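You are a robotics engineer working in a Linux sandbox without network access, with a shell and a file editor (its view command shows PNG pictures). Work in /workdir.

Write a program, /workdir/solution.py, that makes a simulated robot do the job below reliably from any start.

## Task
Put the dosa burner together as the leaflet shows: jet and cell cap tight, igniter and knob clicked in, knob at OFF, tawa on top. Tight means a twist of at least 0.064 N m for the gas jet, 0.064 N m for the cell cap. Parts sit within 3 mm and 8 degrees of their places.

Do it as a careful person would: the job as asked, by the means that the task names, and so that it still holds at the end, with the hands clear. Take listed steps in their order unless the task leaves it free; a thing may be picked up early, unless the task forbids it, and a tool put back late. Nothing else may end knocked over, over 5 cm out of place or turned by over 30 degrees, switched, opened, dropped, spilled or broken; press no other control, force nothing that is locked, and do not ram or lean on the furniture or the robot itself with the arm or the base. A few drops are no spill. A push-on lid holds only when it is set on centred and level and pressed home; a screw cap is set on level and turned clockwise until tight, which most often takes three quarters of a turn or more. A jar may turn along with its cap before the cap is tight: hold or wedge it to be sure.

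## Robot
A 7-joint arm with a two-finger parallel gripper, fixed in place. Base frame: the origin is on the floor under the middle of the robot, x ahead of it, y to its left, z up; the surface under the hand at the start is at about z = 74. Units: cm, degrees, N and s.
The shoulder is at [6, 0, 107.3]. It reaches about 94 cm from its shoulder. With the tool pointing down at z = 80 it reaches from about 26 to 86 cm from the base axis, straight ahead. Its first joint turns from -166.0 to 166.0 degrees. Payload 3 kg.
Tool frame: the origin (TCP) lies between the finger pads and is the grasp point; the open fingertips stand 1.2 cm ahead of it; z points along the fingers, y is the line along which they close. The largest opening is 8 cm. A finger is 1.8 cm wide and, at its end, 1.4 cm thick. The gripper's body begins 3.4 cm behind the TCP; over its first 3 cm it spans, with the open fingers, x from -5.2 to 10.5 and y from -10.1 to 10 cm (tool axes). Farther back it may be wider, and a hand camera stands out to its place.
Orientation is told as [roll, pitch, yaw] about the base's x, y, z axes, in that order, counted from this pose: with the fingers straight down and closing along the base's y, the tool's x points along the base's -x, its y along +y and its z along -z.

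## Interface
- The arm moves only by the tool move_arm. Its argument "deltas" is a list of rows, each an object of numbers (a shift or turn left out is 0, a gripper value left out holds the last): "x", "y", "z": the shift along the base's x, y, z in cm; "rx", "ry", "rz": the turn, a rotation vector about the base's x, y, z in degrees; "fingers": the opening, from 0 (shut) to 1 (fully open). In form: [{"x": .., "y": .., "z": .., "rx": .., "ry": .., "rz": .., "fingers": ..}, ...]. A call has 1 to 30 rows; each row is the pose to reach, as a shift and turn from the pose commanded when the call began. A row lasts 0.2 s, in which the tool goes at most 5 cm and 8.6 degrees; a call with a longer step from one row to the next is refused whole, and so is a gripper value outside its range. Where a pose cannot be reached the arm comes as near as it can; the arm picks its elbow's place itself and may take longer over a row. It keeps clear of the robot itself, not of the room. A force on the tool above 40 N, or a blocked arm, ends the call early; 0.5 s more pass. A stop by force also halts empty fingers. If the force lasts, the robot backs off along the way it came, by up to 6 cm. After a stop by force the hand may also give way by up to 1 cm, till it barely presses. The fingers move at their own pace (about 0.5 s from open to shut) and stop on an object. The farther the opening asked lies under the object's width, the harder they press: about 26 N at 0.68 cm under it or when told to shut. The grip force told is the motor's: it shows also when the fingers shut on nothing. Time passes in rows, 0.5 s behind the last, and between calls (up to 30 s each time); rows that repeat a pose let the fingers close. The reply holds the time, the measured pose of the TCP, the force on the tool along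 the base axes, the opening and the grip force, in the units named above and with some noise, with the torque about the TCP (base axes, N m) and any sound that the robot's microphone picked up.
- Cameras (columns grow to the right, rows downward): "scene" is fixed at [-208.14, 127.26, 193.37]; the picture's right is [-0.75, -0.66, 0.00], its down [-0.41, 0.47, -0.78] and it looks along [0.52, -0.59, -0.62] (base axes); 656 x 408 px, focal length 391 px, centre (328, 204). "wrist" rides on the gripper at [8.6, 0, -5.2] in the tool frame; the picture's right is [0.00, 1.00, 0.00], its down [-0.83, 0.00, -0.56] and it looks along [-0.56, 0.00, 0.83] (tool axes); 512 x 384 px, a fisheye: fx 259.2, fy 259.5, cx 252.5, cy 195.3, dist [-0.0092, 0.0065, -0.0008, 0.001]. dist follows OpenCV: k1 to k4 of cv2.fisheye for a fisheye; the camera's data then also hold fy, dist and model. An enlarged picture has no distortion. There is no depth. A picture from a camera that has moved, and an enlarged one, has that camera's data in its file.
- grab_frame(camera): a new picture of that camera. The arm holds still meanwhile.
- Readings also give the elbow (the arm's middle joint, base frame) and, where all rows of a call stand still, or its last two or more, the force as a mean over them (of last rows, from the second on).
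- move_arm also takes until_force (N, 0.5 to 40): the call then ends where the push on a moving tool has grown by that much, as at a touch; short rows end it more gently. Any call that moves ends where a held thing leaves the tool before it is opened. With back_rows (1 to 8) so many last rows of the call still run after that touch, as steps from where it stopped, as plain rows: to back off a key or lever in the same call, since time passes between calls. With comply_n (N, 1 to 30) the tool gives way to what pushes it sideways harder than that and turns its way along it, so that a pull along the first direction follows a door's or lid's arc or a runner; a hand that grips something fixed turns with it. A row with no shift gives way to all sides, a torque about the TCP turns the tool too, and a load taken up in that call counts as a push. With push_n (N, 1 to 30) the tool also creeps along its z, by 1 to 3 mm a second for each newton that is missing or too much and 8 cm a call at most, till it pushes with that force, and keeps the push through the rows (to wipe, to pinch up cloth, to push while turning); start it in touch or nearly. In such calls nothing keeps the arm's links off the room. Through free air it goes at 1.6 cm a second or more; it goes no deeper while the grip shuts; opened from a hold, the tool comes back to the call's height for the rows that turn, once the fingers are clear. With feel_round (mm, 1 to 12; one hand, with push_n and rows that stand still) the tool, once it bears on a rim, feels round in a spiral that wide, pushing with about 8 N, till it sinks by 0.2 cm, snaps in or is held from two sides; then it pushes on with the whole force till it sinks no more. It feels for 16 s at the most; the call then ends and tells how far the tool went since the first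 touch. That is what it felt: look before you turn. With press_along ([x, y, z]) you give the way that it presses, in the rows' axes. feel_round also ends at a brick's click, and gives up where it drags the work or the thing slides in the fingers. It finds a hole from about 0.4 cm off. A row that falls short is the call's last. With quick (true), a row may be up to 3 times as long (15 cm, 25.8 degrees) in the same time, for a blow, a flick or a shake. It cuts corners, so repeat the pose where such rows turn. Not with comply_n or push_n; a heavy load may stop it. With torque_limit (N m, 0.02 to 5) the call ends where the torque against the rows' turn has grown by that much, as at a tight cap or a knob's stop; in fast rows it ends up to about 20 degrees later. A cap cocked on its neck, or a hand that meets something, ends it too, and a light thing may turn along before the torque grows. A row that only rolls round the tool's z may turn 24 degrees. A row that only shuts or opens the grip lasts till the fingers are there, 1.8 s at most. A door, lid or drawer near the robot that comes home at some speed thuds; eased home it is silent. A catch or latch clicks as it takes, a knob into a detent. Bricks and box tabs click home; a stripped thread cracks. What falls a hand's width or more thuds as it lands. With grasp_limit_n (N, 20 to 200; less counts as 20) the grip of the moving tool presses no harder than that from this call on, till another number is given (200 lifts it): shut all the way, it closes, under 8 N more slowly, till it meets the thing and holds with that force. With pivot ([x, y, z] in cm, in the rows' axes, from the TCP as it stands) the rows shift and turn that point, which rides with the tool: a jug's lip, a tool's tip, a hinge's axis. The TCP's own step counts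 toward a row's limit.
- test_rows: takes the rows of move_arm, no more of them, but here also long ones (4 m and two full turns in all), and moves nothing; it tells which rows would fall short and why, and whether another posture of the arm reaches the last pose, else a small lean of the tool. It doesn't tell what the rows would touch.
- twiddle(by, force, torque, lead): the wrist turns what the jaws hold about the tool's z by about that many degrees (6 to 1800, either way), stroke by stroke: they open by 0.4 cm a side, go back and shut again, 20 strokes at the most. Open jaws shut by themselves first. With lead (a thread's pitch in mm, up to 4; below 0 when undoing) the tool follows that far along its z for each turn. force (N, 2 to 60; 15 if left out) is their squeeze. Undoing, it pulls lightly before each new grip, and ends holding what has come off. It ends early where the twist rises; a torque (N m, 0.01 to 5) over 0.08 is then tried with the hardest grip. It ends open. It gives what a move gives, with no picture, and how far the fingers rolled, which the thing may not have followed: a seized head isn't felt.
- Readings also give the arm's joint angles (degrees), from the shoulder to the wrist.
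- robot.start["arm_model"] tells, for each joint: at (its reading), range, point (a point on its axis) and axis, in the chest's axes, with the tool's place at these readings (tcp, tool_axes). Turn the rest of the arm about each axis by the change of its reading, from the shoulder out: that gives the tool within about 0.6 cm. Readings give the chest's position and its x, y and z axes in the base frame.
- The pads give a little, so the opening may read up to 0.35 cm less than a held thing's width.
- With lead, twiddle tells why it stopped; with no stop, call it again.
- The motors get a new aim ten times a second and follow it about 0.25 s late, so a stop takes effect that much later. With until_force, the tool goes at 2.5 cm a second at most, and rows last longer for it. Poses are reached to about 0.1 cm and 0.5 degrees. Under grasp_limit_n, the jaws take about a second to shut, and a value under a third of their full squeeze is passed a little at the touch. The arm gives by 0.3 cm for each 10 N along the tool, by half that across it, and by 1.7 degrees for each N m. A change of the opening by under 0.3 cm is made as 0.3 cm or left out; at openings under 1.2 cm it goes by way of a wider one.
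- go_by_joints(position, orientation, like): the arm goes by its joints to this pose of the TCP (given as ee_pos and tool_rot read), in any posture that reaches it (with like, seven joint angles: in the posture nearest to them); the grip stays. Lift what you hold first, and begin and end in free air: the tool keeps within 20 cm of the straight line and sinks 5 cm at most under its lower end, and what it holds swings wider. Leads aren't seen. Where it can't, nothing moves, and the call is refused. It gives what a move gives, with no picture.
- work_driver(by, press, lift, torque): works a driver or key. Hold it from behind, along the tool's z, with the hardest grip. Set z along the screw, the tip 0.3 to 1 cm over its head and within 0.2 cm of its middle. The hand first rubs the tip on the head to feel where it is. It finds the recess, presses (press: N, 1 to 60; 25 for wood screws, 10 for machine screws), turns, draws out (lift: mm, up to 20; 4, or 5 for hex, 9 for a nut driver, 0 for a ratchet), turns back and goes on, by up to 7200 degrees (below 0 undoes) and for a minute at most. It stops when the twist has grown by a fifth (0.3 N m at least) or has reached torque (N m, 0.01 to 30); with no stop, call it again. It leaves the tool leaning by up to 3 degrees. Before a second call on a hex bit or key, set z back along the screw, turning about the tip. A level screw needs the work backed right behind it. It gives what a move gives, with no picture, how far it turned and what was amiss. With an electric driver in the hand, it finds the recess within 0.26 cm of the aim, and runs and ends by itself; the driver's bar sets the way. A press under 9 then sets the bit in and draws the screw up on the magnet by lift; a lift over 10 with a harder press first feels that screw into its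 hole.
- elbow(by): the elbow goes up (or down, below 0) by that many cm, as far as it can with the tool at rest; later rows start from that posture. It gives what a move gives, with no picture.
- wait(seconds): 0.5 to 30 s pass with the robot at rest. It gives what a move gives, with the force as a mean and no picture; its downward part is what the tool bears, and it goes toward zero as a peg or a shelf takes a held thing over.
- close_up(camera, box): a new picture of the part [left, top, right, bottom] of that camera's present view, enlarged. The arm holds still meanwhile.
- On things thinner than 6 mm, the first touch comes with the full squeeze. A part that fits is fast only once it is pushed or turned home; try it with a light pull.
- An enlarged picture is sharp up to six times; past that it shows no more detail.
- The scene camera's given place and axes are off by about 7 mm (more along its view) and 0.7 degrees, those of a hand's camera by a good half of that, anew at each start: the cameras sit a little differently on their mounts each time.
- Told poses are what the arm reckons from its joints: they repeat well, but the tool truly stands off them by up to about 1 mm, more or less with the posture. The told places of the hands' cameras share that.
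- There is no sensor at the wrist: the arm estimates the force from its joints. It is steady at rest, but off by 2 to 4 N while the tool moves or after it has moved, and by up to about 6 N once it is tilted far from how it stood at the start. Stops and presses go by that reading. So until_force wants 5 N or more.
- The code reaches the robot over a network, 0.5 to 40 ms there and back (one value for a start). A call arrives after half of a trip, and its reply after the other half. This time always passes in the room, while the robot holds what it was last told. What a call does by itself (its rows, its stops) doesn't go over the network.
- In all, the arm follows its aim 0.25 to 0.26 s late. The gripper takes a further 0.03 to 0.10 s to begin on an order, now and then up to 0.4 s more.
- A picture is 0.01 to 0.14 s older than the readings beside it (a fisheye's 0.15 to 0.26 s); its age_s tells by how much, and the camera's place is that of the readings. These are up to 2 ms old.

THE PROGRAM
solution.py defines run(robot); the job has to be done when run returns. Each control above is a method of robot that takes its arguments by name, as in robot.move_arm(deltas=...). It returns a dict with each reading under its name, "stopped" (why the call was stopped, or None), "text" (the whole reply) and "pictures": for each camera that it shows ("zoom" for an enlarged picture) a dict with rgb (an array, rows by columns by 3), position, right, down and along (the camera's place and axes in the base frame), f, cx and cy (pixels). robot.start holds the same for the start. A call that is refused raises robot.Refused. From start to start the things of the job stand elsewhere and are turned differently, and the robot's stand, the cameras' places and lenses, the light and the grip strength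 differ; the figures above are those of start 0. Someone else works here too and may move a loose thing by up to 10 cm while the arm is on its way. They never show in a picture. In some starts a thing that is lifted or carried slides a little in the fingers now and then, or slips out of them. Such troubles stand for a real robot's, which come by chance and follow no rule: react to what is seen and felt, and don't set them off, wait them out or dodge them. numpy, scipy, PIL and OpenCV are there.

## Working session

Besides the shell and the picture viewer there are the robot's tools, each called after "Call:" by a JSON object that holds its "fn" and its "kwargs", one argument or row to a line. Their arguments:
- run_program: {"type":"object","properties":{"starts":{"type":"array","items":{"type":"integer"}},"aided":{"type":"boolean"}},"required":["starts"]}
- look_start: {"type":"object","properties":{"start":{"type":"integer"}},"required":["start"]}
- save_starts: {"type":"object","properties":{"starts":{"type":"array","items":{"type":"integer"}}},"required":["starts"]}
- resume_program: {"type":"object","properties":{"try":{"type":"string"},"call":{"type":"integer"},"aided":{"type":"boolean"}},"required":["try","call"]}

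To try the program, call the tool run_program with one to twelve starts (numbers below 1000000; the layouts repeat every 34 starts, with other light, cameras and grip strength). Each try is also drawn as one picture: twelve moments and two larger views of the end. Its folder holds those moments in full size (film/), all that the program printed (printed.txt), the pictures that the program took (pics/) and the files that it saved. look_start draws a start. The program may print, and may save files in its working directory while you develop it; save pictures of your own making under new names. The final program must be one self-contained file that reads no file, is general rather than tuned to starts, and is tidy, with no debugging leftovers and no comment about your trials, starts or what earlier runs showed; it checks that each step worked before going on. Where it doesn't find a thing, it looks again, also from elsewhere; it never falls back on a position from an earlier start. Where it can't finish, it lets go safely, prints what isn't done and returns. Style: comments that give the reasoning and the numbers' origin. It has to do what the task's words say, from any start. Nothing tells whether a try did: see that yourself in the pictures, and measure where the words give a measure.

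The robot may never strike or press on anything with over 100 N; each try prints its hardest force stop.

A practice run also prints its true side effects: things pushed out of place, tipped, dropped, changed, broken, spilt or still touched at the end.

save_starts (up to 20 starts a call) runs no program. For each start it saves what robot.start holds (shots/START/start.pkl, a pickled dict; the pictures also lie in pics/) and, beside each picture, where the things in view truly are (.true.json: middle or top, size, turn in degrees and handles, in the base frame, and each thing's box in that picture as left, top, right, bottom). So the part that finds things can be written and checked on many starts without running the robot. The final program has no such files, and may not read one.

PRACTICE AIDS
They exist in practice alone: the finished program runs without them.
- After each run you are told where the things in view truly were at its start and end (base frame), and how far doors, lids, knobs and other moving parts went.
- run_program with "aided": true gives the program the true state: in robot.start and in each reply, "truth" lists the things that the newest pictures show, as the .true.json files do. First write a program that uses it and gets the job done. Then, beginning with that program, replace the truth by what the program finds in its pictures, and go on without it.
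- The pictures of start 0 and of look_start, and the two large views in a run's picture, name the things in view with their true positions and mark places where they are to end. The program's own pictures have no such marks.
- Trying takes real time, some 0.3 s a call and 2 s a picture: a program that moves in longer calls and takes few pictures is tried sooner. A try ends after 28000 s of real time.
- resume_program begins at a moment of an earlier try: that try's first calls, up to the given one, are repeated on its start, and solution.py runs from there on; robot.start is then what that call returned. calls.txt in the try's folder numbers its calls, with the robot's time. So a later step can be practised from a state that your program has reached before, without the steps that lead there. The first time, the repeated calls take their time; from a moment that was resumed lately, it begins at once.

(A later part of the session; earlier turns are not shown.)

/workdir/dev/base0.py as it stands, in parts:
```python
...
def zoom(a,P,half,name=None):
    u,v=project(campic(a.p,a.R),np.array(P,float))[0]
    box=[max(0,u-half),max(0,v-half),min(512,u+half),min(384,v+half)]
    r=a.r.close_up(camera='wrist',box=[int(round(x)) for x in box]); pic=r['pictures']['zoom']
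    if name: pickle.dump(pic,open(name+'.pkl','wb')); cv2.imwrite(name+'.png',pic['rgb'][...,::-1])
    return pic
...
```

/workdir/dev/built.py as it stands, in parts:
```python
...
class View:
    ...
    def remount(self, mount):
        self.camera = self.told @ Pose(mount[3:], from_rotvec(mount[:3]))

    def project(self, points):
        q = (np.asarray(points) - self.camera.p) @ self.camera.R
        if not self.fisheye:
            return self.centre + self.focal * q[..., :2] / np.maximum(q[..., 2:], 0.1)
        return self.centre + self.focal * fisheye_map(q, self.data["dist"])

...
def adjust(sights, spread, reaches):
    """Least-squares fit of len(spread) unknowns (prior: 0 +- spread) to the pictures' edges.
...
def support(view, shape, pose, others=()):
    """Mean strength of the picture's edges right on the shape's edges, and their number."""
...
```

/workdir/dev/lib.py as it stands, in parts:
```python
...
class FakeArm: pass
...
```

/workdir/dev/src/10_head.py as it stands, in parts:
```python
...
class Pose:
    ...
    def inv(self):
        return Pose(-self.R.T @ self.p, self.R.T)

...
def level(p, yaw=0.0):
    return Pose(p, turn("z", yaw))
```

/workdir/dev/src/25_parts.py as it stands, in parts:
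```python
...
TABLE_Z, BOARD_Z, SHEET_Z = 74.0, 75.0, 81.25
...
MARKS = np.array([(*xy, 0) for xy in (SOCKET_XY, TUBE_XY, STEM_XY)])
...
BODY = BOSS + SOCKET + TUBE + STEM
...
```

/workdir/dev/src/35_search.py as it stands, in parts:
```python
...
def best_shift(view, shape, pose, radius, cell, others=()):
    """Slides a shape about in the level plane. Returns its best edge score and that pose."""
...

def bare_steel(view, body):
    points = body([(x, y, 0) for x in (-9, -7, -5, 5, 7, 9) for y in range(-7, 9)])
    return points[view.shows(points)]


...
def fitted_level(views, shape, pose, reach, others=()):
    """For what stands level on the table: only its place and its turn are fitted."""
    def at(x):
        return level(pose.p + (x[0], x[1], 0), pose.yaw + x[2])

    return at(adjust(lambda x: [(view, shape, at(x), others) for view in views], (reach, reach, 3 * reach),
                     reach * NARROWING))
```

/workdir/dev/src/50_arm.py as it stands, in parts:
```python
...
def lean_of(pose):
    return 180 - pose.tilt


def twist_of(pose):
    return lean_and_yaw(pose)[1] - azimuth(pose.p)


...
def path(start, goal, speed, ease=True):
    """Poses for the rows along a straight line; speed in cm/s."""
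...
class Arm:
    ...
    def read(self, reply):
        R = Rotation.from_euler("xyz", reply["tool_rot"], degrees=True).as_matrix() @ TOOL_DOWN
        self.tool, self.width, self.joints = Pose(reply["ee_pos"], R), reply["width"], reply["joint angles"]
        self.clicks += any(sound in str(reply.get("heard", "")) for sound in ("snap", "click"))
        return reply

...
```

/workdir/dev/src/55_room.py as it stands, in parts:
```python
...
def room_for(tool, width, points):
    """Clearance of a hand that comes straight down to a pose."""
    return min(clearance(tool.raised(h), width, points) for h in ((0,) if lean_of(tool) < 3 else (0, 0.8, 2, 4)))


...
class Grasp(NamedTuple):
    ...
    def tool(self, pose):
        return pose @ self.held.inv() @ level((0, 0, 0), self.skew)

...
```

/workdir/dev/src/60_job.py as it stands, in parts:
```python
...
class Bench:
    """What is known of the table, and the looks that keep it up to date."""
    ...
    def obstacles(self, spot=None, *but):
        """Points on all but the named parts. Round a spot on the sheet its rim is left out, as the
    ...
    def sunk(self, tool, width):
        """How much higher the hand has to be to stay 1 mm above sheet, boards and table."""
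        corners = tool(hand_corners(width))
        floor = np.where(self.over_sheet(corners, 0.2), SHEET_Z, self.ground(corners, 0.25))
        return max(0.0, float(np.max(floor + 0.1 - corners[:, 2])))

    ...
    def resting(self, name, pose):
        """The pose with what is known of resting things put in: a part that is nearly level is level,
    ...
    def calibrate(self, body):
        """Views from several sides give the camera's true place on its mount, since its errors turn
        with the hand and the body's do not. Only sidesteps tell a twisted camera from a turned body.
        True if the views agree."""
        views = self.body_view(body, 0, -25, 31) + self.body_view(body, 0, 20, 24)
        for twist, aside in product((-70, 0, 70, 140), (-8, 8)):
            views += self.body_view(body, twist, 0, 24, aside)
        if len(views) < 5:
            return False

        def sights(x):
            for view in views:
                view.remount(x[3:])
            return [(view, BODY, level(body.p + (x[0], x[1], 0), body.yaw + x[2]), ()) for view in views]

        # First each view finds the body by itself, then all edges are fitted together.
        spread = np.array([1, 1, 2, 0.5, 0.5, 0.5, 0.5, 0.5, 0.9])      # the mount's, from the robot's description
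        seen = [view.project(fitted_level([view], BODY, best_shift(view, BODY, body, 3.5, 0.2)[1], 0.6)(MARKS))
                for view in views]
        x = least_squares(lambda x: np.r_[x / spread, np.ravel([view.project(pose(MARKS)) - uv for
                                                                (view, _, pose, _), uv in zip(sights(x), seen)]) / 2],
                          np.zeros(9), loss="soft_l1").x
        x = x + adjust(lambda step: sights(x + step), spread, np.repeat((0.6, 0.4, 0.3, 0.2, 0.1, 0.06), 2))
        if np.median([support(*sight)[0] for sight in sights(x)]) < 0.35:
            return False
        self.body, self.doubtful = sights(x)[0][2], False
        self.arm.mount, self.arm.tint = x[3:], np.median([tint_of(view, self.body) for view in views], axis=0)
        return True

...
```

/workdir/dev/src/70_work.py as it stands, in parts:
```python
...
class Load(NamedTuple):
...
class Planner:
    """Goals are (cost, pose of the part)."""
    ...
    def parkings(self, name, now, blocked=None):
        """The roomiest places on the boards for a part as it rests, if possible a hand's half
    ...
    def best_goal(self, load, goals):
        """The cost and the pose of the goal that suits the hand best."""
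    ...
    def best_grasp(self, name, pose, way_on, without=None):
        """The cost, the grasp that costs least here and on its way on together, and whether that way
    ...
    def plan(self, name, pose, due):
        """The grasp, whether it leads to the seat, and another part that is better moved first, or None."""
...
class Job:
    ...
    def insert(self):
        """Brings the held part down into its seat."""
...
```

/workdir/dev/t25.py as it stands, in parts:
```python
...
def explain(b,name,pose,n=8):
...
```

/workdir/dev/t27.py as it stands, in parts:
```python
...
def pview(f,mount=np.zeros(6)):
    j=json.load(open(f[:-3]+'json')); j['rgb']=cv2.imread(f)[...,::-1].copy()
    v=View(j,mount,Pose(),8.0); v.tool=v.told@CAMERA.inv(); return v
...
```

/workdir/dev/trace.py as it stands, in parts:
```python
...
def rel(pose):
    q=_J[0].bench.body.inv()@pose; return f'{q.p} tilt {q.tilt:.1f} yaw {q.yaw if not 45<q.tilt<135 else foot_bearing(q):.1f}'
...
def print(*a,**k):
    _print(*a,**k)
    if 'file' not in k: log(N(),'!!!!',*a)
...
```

```bash
cd /workdir && cat dev/trace.py dev/lib.py dev/t25.py dev/t27.py dev/mk.sh; ls runs | tail -20; ls runs/030_start3 | head -60
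```

```text
# ---- DEV ONLY
import pickle, os, time, traceback
np.set_printoptions(suppress=True,precision=2,linewidth=220)
_F=open('trace.txt','w'); _N=[0]; _T={}; _J=[None]
def log(*a): print(*a,file=_F,flush=True)
def brief(r): return ' | '.join(l for l in r['text'].split('\n') if not l.startswith(('chest','elbow','joints allow','joint angles','finger_force','moment')))
class Logged:
    def __init__(s,r): s.r=r; s.start=r.start; s.Refused=r.Refused; s.f=open('log.txt','w'); s.n=0; s.t=0
    def __getattr__(s,name):
        def f(**k):
            r=getattr(s.r,name)(**k); s.n+=1; s.t=r.get('time',s.t)
            for t in r.get('truth',[]) if name in('grab_frame','close_up') else []: _T[t['name'].split()[-1]]=(s.n,t)
            d=k.get('deltas'); a={a:b for a,b in k.items() if a!='deltas'}
            last=d and {a:round(b,2) for a,b in d[-1].items() if abs(b)>.004 or a=='fingers'}
            line=(s.n,name,len(d) if d else '',last or '',a or '','=>',brief(r)[:600] if name not in('grab_frame','close_up') else '',r.get('joint angles',''))
            print(*line,file=s.f,flush=True)
            if name=='twiddle': log('     ',s.n,'twiddle',r.get('fingers rolled'),r['ee_pos'][2],r['stopped'],r.get('heard',''))
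            elif name=='go_by_joints': log('     ',s.n,name,_J[0].arm.joints,'->',r['joint angles'])
            elif name=='test_rows':
                if 'every row' not in r['text']: log('     ',s.n,name,last,r['text'][:110].replace('\n',' '))
            elif 'push_n' in k or r.get('heard') or (r.get('stopped') and 'until_force' not in k): log('     ',s.n,name,a,r.get('ee_pos'),r.get('contact_force'),r.get('heard',''),(r.get('stopped') or '')[:90])
            return r
        return f
def rel(pose):
    q=_J[0].bench.body.inv()@pose; return f'{q.p} tilt {q.tilt:.1f} yaw {q.yaw if not 45<q.tilt<135 else foot_bearing(q):.1f}'
def tru(name):
    n,t=_T.get(name,(0,None))
    if not t or n<_J[0].arm.robot.n-1: return ''
    B=_J[0].bench.body; c=np.array(t['centre'],float)
    if name=='tawa': c=c-turn('z',t['yaw'])@(6.6,0,0)
    return f"T {B.inv()(np.r_[c[:2],t['foot_top_z'][0]]).round(1)} {t['tilt']} {wrap(t['yaw']-B.yaw):.0f}"
def keep(views,tag,name,pose,others=(),extra=()):
    n=_J[0].arm.robot.n; view=views[0]; sc=(420 if not view.fisheye else 512)/view.rgb.shape[1]
    im=cv2.resize(view.rgb[...,::-1],None,fx=sc,fy=sc,interpolation=cv2.INTER_AREA); im=(255*(im/255.)**.8).astype(np.uint8)
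    for shape,P,o,c in ([(SHAPES[name],pose,others,(0,255,0))] if pose else [])+list(extra):
        for u,v in (view.project(P(seen_edges(view,shape,P,o)[0]))+.5)*sc-.5: cv2.circle(im,(int(round(u)),int(round(v))),1,c,-1)
    cv2.imwrite(f'd{n:03d}_{tag}_{name}.jpg',im)
    J=_J[0]; b=J.bench; pk=lambda P:(P.p,P.R)
    vs=[dict(pic=dict(v.data,rgb=cv2.imencode('.jpg',v.rgb,[1,95])[1]),tool=pk(v.tool),width=v.width) for v in views]
    pickle.dump(dict(views=vs,mount=J.arm.mount,tint=J.arm.tint,pose=pose and pk(pose),body=pk(b.body),truth={k:t for k,(m,t) in _T.items()},boards=[(pk(p),h) for p,h in b.boards],name=name,
        loose={k:pk(v) for k,v in b.loose.items()},fitted={k:pk(v) for k,v in b.fitted.items()},holders={k:pk(v) for k,v in b.holders.items()},held=J.load and pk(J.load.pose)),open(f'd{n:03d}_{tag}_{name}.pkl','wb'))
def after(owner,fname):
    def deco(g):
        f=getattr(owner,fname) if owner else globals()[fname]
        def w(*a,**k):
            t=time.process_time(); r=f(*a,**k); _C[0]=time.process_time()-t; g(r,*a,**k); return r
        setattr(owner,fname,w) if owner else globals().__setitem__(fname,w)
        return g
    return deco
def N(): return _J[0].arm.robot.n
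_V=[]; _C=[0]
@after(Arm,'close_up')
def _(r,*a,**k): _V[:]=_V[-2:]+[r]
@after(Bench,'calibrate')
@after(Bench,'confirm_body')
def _(r,s,b): log(N(),'body',r,s.body and (s.body.p,round(s.body.yaw,1)),s.arm.mount,s.arm.tint)
@after(Bench,'survey')
def _(r,s): log(N(),'survey',*[f'{k}{s.body.inv()(v.p).round(0)[:2]}' for k,v in s.loose.items()],'MISSING',set(SEATS)-set(s.loose)-set(s.fitted),'boards',*[f'{s.body.inv()(p.p)[:2]} {wrap(p.yaw-s.body.yaw):.1f}' for p,h in s.boards],f'cpu {_C[0]:.0f}')
@after(Bench,'fit_near')
def _(fit,s,name,views,guess,seated):
    P=fit.pose; log(N(),'exam',name,rel(P),f'm {fit.merit:.2f} w {fit.weight:.1f}',tru(name),f'twist {twist_of(views[0].tool):.0f}',f'cpu {_C[0]:.0f}','SEATED' if seated else '')
    keep(views,'exam',name,P,s.things(name,P.p),[(HOLDERS[k],h,(),(0,255,255)) for k,h in s.holders.items()])
@after(Bench,'lose')
def _(r,s,name,spot): log(N(),'LOST',name,s.body.inv()(spot))
_review=Bench.review
def _rv(s,view,but):
    old=dict(s.loose); _review(s,view,but)
    m=support(view,s.landmarks()+SHEET,s.body,s.neighbours())
    if m[1]>60 and m[0]<.25: log(f'      widebody {m[0]:.2f} n {m[1]}')
    for k,v in s.loose.items():
        if v is not old[k]: log(N(),'  MOVED',k,rel(old[k]),'->',rel(v),tru(k)); keep([view],'moved',k,v)
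Bench.review=_rv
_nh=Bench.note_holder
def _n(s,name,view):
    had=name in s.holders; _nh(s,name,view)
    if name in s.holders and not had: log('      holder',name,s.body.inv()(s.holders[name].p))
Bench.note_holder=_n
_refit=Bench.follow_body
def _rf(s,views,others):
    B=s.body; _refit(s,views,others); m=support(views[0],s.landmarks(),s.body,others)
    if s.doubtful or m[0]<.4 or np.linalg.norm(B.p-s.body.p)>.12: log('      body','DOUBT' if s.doubtful else '',B.inv()(s.body.p)[:2],f'{m[0]:.2f} n {m[1]}')
Bench.follow_body=_rf
@after(Job,'clear_away')
def _(r,s,name,bl): log(N(),'CLEARED',name,rel(s.bench.loose[name]))
@after(Planner,'plan')
def _(r,s,name,pose,due):
    if r[2]: return log('      blocker',r[2],f'cpu {_C[0]:.0f}')
    g=r[0]; t=g.tool(pose); log(f'      grasp {g.kind[0]:.1f} {g.kind[1:3]} skew {g.skew} twist {twist_of(t):.0f} lean {lean_of(t):.0f} open {g.opening:.1f} cost {g.cost:.1f} room {room_for(t,g.opening,s.bench.obstacles(pose.p,name)):.2f} sunk {s.bench.sunk(t,g.opening):.2f}','seat' if r[1] else 'SPOT',f'cpu {_C[0]:.0f}')
@after(None,'refined')
def _(pose,views,name,p0,spread,reach,o=()):
    if len(views)==3: log(N(),'look2',name,p0.inv()(pose.p),f'm {judged(views[2:],name,pose,o).merit:.2f}'); keep(views[2:],'look2',name,pose,o)
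@after(Bench,'overview')
def _(v,s,*a): keep([v],'over','all',None)
@after(Bench,'spots')
def _(r,s,view,name,fallen=False):
    if fallen: log(N(),'spots',name,*[f'{m:.2f}{s.body.inv()(p.p).round(1)}{p.tilt:.0f}' for m,p in r[:4]],tru(name),f'cpu {_C[0]:.0f}')
@after(None,'in_hand')
def _(r,view,name,held):
    P=r or held; log(N(),'inhand',name,'' if r else 'NO',P(held.inv().p),to_rotvec(P.R@held.R.T),f'm {judged([view],name,view.tool@P).merit:.2f} w {view.width}')
    b=_J[0].bench; keep([view],'in',name,view.tool@P,(),[(b.landmarks(),b.body,[(SHAPES[name],view.tool@P)],(255,255,0))])
_lower=Arm.lower
def _lo(s,*a):
    r=_lower(s,*a); L=_J[0].load
    if L or r: log(N(),'  lower',r,rel(s.tool@L.pose) if L else f'tips {s.tool((0,0,TIP))[2]-SHEET_Z:.2f}',f'twist {twist_of(s.tool):.0f} lean {lean_of(s.tool):.0f}')
    return r
Arm.lower=_lo
@after(Job,'fit')
def _(r,s,name): log(N(),'=====',name,r,f't={s.arm.robot.t:.0f}')
_print=print
def print(*a,**k):
    _print(*a,**k)
    if 'file' not in k: log(N(),'!!!!',*a)
_init=Job.__init__
def _in(s,r): _J[0]=s; _init(s,r)
Job.__init__=_in
_run=run
def run(robot):
    t=time.time()
    try: _run(Logged(robot))
    except Exception: log(traceback.format_exc()); raise
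    log('real',time.time()-t,'cpu',time.process_time())
import glob,pickle,sys,types
_src=''.join(open(f).read() for f in sorted(glob.glob('/workdir/dev/src/*.py')))
import os
if not os.path.exists('/workdir/dev/built.py') or open('/workdir/dev/built.py').read()!=_src:
    with open(f'/workdir/dev/built{os.getpid()}.tmp','w') as _f: _f.write(_src)
    os.replace(f'/workdir/dev/built{os.getpid()}.tmp','/workdir/dev/built.py')
from built import *
np.set_printoptions(suppress=True,linewidth=170,precision=3)
def ld(f): return pickle.load(open(f,'rb'))
def overlay(view,items,sc=2,gamma=.75):
    im=cv2.resize(view.rgb[...,::-1],None,fx=sc,fy=sc,interpolation=cv2.INTER_CUBIC)
    im=(255*(im/255.)**gamma).astype(np.uint8)
    for it in items:
        shape,pose=it[:2]
        P,_=seen_edges(view,shape,pose,it[2] if len(it)>2 else ())
        for u,v in (view.project(pose(P))+.5)*sc-.5: cv2.circle(im,(int(round(u)),int(round(v))),1,(0,255,0),-1)
    return im
def sheet(ims,cols,size,out='/workdir/dev/m.png',labels=None):
    L=[]
    for k,i in enumerate(ims):
        i=cv2.resize(i,(size,int(size*i.shape[0]/i.shape[1])),interpolation=cv2.INTER_AREA)
        if labels: cv2.putText(i,str(labels[k]),(3,13),0,.45,(0,255,255),1)
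        L.append(i)
    h=max(i.shape[0] for i in L); L=[np.pad(i,((0,h-i.shape[0]),(0,0),(0,0))) for i in L]
    while len(L)%cols: L.append(np.zeros_like(L[0]))
    cv2.imwrite(out,np.vstack([np.hstack(L[i:i+cols]) for i in range(0,len(L),cols)]))
def true_pose(t):
    n=t['name'].split()[-1]; z=t['foot_top_z'][0]
    P=level((*t['centre'][:2],z),t['yaw'])
    if n=='tawa': P=P@Pose((-6.6,0,0))
    if n=='body': P=level(P((0,1.42,SHEET_Z-z)),t['yaw'])
    if n=='igniter' and t['tilt']>45: P=level(t['centre'],t['yaw'])@Pose((0,0,0),turn('y',-90))@Pose((0,0,-1.7))
    return P
def ldview(f,mount=np.zeros(6)):
    p=ld(f); return View(p['pic'],p.get('mount',mount),Pose(*p['tool']),p['width'])
class FakeArm: pass
def ldd(f):
    """a debug pickle -> views, bench, dict"""
    d=ld(f); vs=[View(dict(v['pic'],rgb=cv2.imdecode(v['pic']['rgb'],1)),d['mount'],Pose(*v['tool']),v['width'],d['tint']) for v in d.get('views',[d])]
    a=FakeArm(); a.mount=d['mount']; a.tint=d['tint']; a.manages=lambda t:True; b=Bench(a); b.body=Pose(*d['body']); b.doubtful=False
    for k in ('loose','fitted','holders'): setattr(b,k,{n:Pose(*x) for n,x in d[k].items()})
    b.boards=[(Pose(*p),h) for p,h in d['boards']] if 'boards' in d else [(b.body@Pose((x,-2,0)),h) for x,h in BOARDS]
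    d['pose']=d['pose'] and Pose(*d['pose']); d['held']=d['held'] and Pose(*d['held'])
    return vs,b,d
def rel(b,pose):
    q=b.body.inv()@pose; return f'{q.p.round(2)} tilt {q.tilt:.1f} yaw {q.yaw if not 45<q.tilt<135 else foot_bearing(q):.1f}'
import sys,glob; sys.path.insert(0,'dev'); from lib import *
def explain(b,name,pose,n=8):
    P=Planner(b); pts=b.obstacles(pose.p,name); rows=[]
    parts={k:p(skin_of(SHAPES[k])) for k,p in b.loose.items() if k!=name}; parts.update({'h_'+k:p(skin_of(HOLDERS[k])) for k,p in b.holders.items()}); parts['body']=b.body(SHEET_RIM); parts['leaf']=b.body(LEAFLET)
    for g in grasps(name,pose):
        t=g.tool(pose); sunk=b.sunk(t,g.opening); room=room_for(t.raised(min(sunk,.4)),g.opening,pts)
        rows.append((room,g,t,sunk))
    for title,keep in (('reachable',lambda r:reachable(r[2])),('any',lambda r:True)):
        print('  ',title)
        for room,g,t,sunk in sorted([r for r in rows if keep(r) and r[3]<.4],key=lambda r:-r[0])[:n]:
            who=min(parts,key=lambda k:room_for(t.raised(sunk),g.opening,parts[k]))
            print(f'     room {room:.2f} by {who:10s} kind {g.kind[:3]} cost {g.cost:.1f} skew {g.skew} open {g.opening:.1f} twist {twist_of(t):.0f} lean {lean_of(t):.0f} stretch {stretch(t):.1f} sunk {sunk:.2f}')
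if __name__=='__main__':
  for s in (2,3,6,33):
    f=sorted(glob.glob(f'runs/030_start{s}/d*_exam_igniter.pkl'))[{2:0,3:-1}.get(s,0)]
    vs,b,d=ldd(f); pose=b.resting('igniter',d['pose'])
    print(s,rel(b,pose),'stand',rel(b,b.loose['stand']),'holder',b.body.inv()(b.holders['igniter'].p) if 'igniter' in b.holders else None,'dist',np.hypot(*pose.p[:2]))
    explain(b,'igniter',pose,5)
import sys,glob,json; sys.path.insert(0,'dev'); from lib import *
def pview(f,mount=np.zeros(6)):
    j=json.load(open(f[:-3]+'json')); j['rgb']=cv2.imread(f)[...,::-1].copy()
    v=View(j,mount,Pose(),8.0); v.tool=v.told@CAMERA.inv(); return v
if __name__=='__main__':
    fs=sorted(glob.glob('runs/032_start16/pics/*zoom.png'))[:10]; V=[pview(f) for f in fs]
    B=level(level((60.4,44.5,SHEET_Z),-44)((0,1.42,0)),-44)
    b0=fitted_level(V[:1],BODY,B,1.0); print(B.inv()(b0.p),b0.yaw,support(V[0],BODY,b0))
    def cal(body,reaches):
        def sights(x):
            for v in V: v.remount(x[3:])
            return [(v,BODY,level(body.p+(x[0],x[1],0),body.yaw+x[2]),()) for v in V]
        x=adjust(sights,(1,1,2,.5,.5,.5,.5,.5,.9),reaches); S=sights(x)
        print(x.round(2),B.inv()(S[0][2].p).round(2),round(S[0][2].yaw,2),np.array([support(*s)[0] for s in S]).round(2)); return S
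    R=(1,.8,.6,.4,.3,.2,.15,.1,.07,.05)
    S=cal(b0,R); sheet([overlay(s[0],[s[1:3]],1) for s in S[:8]],4,350)
    cal(B,R); cal(b0,(1.5,1.5,1.2,1.2,1,1)+R); cal(b0,np.repeat(R,3))
cd /workdir; cat dev/src/*.py dev/trace.py $1 > solution.py; python3 -m pyflakes solution.py 2>/dev/null | grep -v redefinition; python3 -c "import ast;ast.parse(open('solution.py').read())"
029_start8
030_start11
030_start2
030_start22
030_start3
030_start33
030_start6
030_start9
031_start16
031_start23
031_start26
031_start27
031_start29
031_start31
031_start43
031_start9
032_start16
032_start31
032_start43
032_start9
calls.txt
d041_over_all.jpg
d041_over_all.pkl
d044_over_all.jpg
d044_over_all.pkl
d051_exam_jet.jpg
d051_exam_jet.pkl
d055_look2_jet.jpg
d055_look2_jet.pkl
d067_exam_jet.jpg
d067_exam_jet.pkl
d071_look2_jet.jpg
d071_look2_jet.pkl
d093_exam_jet.jpg
d093_exam_jet.pkl
d096_look2_jet.jpg
d096_look2_jet.pkl
d106_in_jet.jpg
d106_in_jet.pkl
d122_exam_jet.jpg
d122_exam_jet.pkl
d129_exam_pan.jpg
d129_exam_pan.pkl
d132_look2_pan.jpg
d132_look2_pan.pkl
d143_in_pan.jpg
d143_in_pan.pkl
d158_exam_pan.jpg
d158_exam_pan.pkl
d166_exam_igniter.jpg
d166_exam_igniter.pkl
d170_over_all.jpg
d170_over_all.pkl
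d177_exam_igniter.jpg
d177_exam_igniter.pkl
d184_exam_igniter.jpg
d184_exam_igniter.pkl
d187_over_all.jpg
d187_over_all.pkl
d195_exam_igniter.jpg
d195_exam_igniter.pkl
d204_exam_igniter.jpg
d204_exam_igniter.pkl
d208_over_all.jpg
d208_over_all.pkl
d215_exam_igniter.jpg
d215_exam_igniter.pkl
d218_look2_igniter.jpg
d218_look2_igniter.pkl
d230_exam_igniter.jpg
d230_exam_igniter.pkl
d233_look2_igniter.jpg
d233_look2_igniter.pkl
d245_exam_igniter.jpg
d245_exam_igniter.pkl
d248_look2_igniter.jpg
d248_look2_igniter.pkl
d260_exam_igniter.jpg
d260_exam_igniter.pkl
d263_look2_igniter.jpg
```

```bash
cd /workdir && cat > dev/t28.py <<'E'
import sys,glob,time; sys.path.insert(0,'dev'); from lib import *
from t25 import explain
for s in (2,3,6,33):
    f=sorted(glob.glob(f'runs/030_start{s}/d*_exam_igniter.pkl'))[{2:0,3:-1}.get(s,0)]
    vs,b,d=ldd(f); pose=b.resting('igniter',d['pose'])
    print(s,rel(b,pose),'stand',rel(b,b.loose['stand']),'holder',b.body.inv()(b.holders['igniter'].p) if 'igniter' in b.holders else None,'dist',np.hypot(*pose.p[:2]))
    P=Planner(b)
    for it in range(3):
        t=time.time()
        try: g,ts,bl=P.plan('igniter',pose,True)
        except Trouble as e: print('   ',e); break
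        if g:
            tl=g.tool(pose); print(f'   grasp {g.kind[:3]} cost {g.cost:.2f} skew {g.skew} twist {twist_of(tl):.0f} lean {lean_of(tl):.0f} room {room_for(tl,g.opening,b.obstacles(pose.p,"igniter")):.2f} sunk {b.sunk(tl,g.opening):.2f}',ts,bl,f'{time.time()-t:.1f}s')
        else: print('   no grasp',bl,f'{time.time()-t:.1f}s')
        if not bl: break
        t=time.time(); P.cleared.append(bl); bp=b.resting(bl,b.loose[bl]); goals=P.parkings(bl,bp,pose.p)
        c,g2,_=P.best_grasp(bl,bp,lambda load,_:(P.best_goal(load,goals)[0]+4,False))
        if not g2: print('   cannot move',len(goals)); break
        c2,goal=P.best_goal(Load(bl,g2.held,g2.width),goals); print('   move',bl,rel(b,bp),'->',rel(b,goal),round(c,2),round(c2,2),f'{time.time()-t:.1f}s'); b.loose[bl]=goal
    explain(b,'igniter',pose,2)
E
python3 dev/t28.py
cat > dev/t29.py <<'E'
import sys,glob; sys.path.insert(0,'dev'); from lib import *; from t27 import pview
fs=sorted(glob.glob('runs/032_start16/pics/*zoom.png'))[:10]; V=[pview(f) for f in fs]
B=level(level((60.4,44.5,SHEET_Z),-44)((0,1.42,0)),-44)
import time
for dx,dy,dyaw in ((0,0,0),(1.5,0,2),(-1,2,-3),(2,-2,4)):
    for v in V: v.remount(np.zeros(6))
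    a=FakeArm(); b=Bench(a); it=iter(V); b.body_view=lambda *x:[next(it)]
    t=time.time(); ok=b.calibrate(level(B((dx,dy,0)),B.yaw+dyaw)); print(ok, b.body and (B.inv()(b.body.p).round(2),round(b.body.yaw,2)),ok and a.mount,np.array([support(v,BODY,b.body)[0] for v in V]).round(2) if ok else '',round(time.time()-t,1))
E
python3 dev/t29.py
```

```text
2 [-23.6    9.64  -5.67] tilt 90.0 yaw -142.7 stand [-35.19  10.89  -6.39] tilt 0.0 yaw 81.0 holder [-20.045  10.269  -6.25 ] dist 78.41385109382948
   grasp (1.08, 90, 180) cost 0.48 skew 12 twist 92 lean 0 room -0.13 sunk 0.02 False stand 0.8s
   move stand [-35.19  10.89  -6.25] tilt 0.0 yaw 81.0 -> [-42.57 -10.95  -6.25] tilt 0.0 yaw 96.0 1.97 -2.04 0.1s
   grasp (1.08, 90, 180) cost 0.88 skew 12 twist 91 lean 0 room 0.30 sunk 0.02 False None 0.7s
   reachable
     room 0.55 by h_igniter  kind (np.float64(3.4), 0, 180) cost 1.7 skew 0.0 open 4.7 twist 194 lean 0 stretch 68.9 sunk 0.02
     room 0.55 by h_igniter  kind (np.float64(3.4), 0, 0) cost 1.7 skew 0.0 open 4.7 twist 14 lean 0 stretch 68.9 sunk 0.02
   any
     room 0.69 by h_igniter  kind (1.08, 90, 0) cost 1.4 skew 24 open 3.3 twist -101 lean 0 stretch 68.3 sunk 0.02
     room 0.58 by h_igniter  kind (1.08, 90, 0) cost 1.8 skew 24 open 2.7 twist -101 lean 0 stretch 68.3 sunk 0.02
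3 [-23.3   10.53  -5.67] tilt 90.0 yaw 143.5 stand [-36.04   9.59  -6.4 ] tilt 0.0 yaw 91.6 holder [ 15.802 -16.492  -6.25 ] dist 76.18912468520638
   grasp (1.08, 90, 180) cost 0.40 skew 0 twist 32 lean 0 room -0.12 sunk 0.02 False stand 0.4s
   move stand [-36.04   9.59  -6.25] tilt 0.0 yaw 91.6 -> [-39.42 -13.25  -6.25] tilt 0.0 yaw 91.6 2.8 -1.24 0.2s
   grasp (1.08, 90, 180) cost 0.48 skew 12 twist 20 lean 0 room 1.05 sunk 0.02 False None 0.3s
   reachable
     room 1.96 by cup        kind (1.08, 105, 180) cost 0.5 skew 0.0 open 1.9 twist 32 lean 15 stretch 68.7 sunk 0.02
     room 1.83 by cup        kind (1.08, 105, 180) cost 0.0 skew 0.0 open 2.5 twist 32 lean 15 stretch 68.7 sunk 0.02
   any
     room 2.55 by cup        kind (1.08, 90, 0) cost 0.9 skew 12 open 2.9 twist 200 lean 0 stretch 64.3 sunk 0.02
     room 2.55 by cup        kind (1.08, 90, 0) cost 1.3 skew 12 open 2.3 twist 200 lean 0 stretch 64.3 sunk 0.02
6 [-23.76  12.76  -5.67] tilt 90.0 yaw -74.5 stand [-35.93  10.01  -6.36] tilt 0.0 yaw 90.7 holder None dist 84.71242001113553
   no grasp stand 0.1s
   move stand [-35.93  10.01  -6.25] tilt 0.0 yaw 90.7 -> [-40.14 -12.66  -6.25] tilt 0.0 yaw 75.7 1.72 -2.33 0.1s
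   grasp (1.08, 105, 180) cost 0.00 skew 0.0 twist 181 lean 15 room 1.87 sunk 0.02 False None 0.2s
   reachable
     room 1.88 by body       kind (1.08, 105, 180) cost 0.0 skew 0.0 open 2.5 twist 181 lean 15 stretch 70.8 sunk 0.02
     room 1.88 by body       kind (1.08, 105, 180) cost 0.5 skew 0.0 open 1.9 twist 181 lean 15 stretch 70.8 sunk 0.02
   any
     room 3.00 by ring       kind (1.08, 45, 0) cost 0.0 skew 0.0 open 2.5 twist 1 lean 45 stretch 93.3 sunk 0.02
     room 3.00 by ring       kind (1.08, 60, 0) cost 0.0 skew 0.0 open 2.5 twist 1 lean 30 stretch 87.4 sunk 0.02
33 [-22.92   9.59  -5.67] tilt 90.0 yaw -107.3 stand [-34.25   8.98  -6.36] tilt 0.0 yaw 90.4 holder None dist 83.53494296802322
   no grasp stand 0.2s
   move stand [-34.25   8.98  -6.25] tilt 0.0 yaw 90.4 -> [-38.21  -9.22  -6.25] tilt 0.0 yaw 75.4 2.03 -2.0 0.1s
   grasp (1.08, 105, 180) cost 0.00 skew 0.0 twist 143 lean 15 room 0.32 sunk 0.02 False None 0.3s
   reachable
     room 0.80 by cup        kind (1.08, 120, 0) cost 0.0 skew 0.0 open 2.5 twist -37 lean 30 stretch 64.6 sunk 0.32
     room 0.80 by cup        kind (1.08, 120, 0) cost 0.5 skew 0.0 open 1.9 twist -37 lean 30 stretch 64.6 sunk 0.32
   any
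     room 3.00 by ring       kind (np.float64(3.4), -30, 0) cost 1.3 skew 0.0 open 4.7 twist 53 lean 30 stretch 78.7 sunk 0.27
     room 3.00 by ring       kind (np.float64(3.4), 15, 180) cost 1.3 skew 0.0 open 4.7 twist -127 lean 15 stretch 74.7 sunk 0.09
True (array([-0.04,  0.02,  0.  ]), -44.38) [-0.242  0.409  0.162  0.651  0.069  0.787] [0.59 0.62 0.6  0.64 0.6  0.58 0.69 0.63 0.65 0.67] 1.2
True (array([-0.04,  0.02,  0.  ]), -44.38) [-0.24   0.411  0.161  0.65   0.07   0.787] [0.59 0.61 0.6  0.64 0.6  0.58 0.69 0.63 0.65 0.67] 1.1
True (array([-0.04,  0.02,  0.  ]), -44.38) [-0.241  0.411  0.162  0.65   0.07   0.787] [0.59 0.61 0.6  0.64 0.6  0.58 0.69 0.63 0.65 0.67] 1.1
True (array([-0.04,  0.  ,  0.  ]), -43.21) [-0.128  0.425  0.16   0.648  0.111  0.799] [0.45 0.45 0.46 0.5  0.44 0.44 0.51 0.46 0.53 0.53] 1.1
```

```bash
cd /workdir && python3 - <<'E'
import re
f='dev/src/60_job.py'; s=open(f).read()
old=s[s.index("        seen = [view.project(fitted_level([view], BODY, best_shift"):s.index("        x = x + adjust(lambda step")]
new='''        seen = [view.project(body_in(view, body)(MARKS)) for view in views]
        x = least_squares(lambda x: np.r_[x / spread, np.ravel([view.project(pose(MARKS)) - uv for
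                                                                (view, _, pose, _), uv in zip(sights(x), seen)]) / 2],
                          np.zeros(9), loss="soft_l1").x
'''
s=s.replace(old,new); open(f,'w').write(s)
f='dev/src/35_search.py'; s=open(f).read()
s=s.replace('''def bare_steel(view, body):''','''def body_in(view, guess):
    """The body as one close-up shows it, up to 3.5 cm and 6 degrees from the guess."""
    tried = [best_shift(view, BODY, guess @ level((0, 0, 0), twist), 3.5, 0.2) for twist in (-4, -2, 0, 2, 4)]
    return fitted_level([view], BODY, max(tried, key=lambda t: t[0])[1], 0.6)


def bare_steel(view, body):''')
open(f,'w').write(s)
E
python3 dev/t29.py; bash dev/mk.sh
```

```text
True (array([-0.04,  0.02,  0.  ]), -44.38) [-0.242  0.409  0.162  0.651  0.069  0.787] [0.59 0.62 0.6  0.64 0.6  0.58 0.69 0.63 0.65 0.67] 2.2
True (array([-0.04,  0.02,  0.  ]), -44.38) [-0.24   0.41   0.162  0.65   0.07   0.787] [0.59 0.61 0.6  0.64 0.6  0.58 0.69 0.63 0.65 0.67] 2.2
True (array([-0.04,  0.02,  0.  ]), -44.38) [-0.239  0.411  0.162  0.649  0.071  0.787] [0.59 0.61 0.6  0.64 0.6  0.58 0.69 0.63 0.65 0.67] 2.1
True (array([-0.04,  0.02,  0.  ]), -44.38) [-0.241  0.41   0.162  0.65   0.07   0.787] [0.59 0.61 0.6  0.64 0.6  0.58 0.69 0.63 0.65 0.67] 2.2
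```

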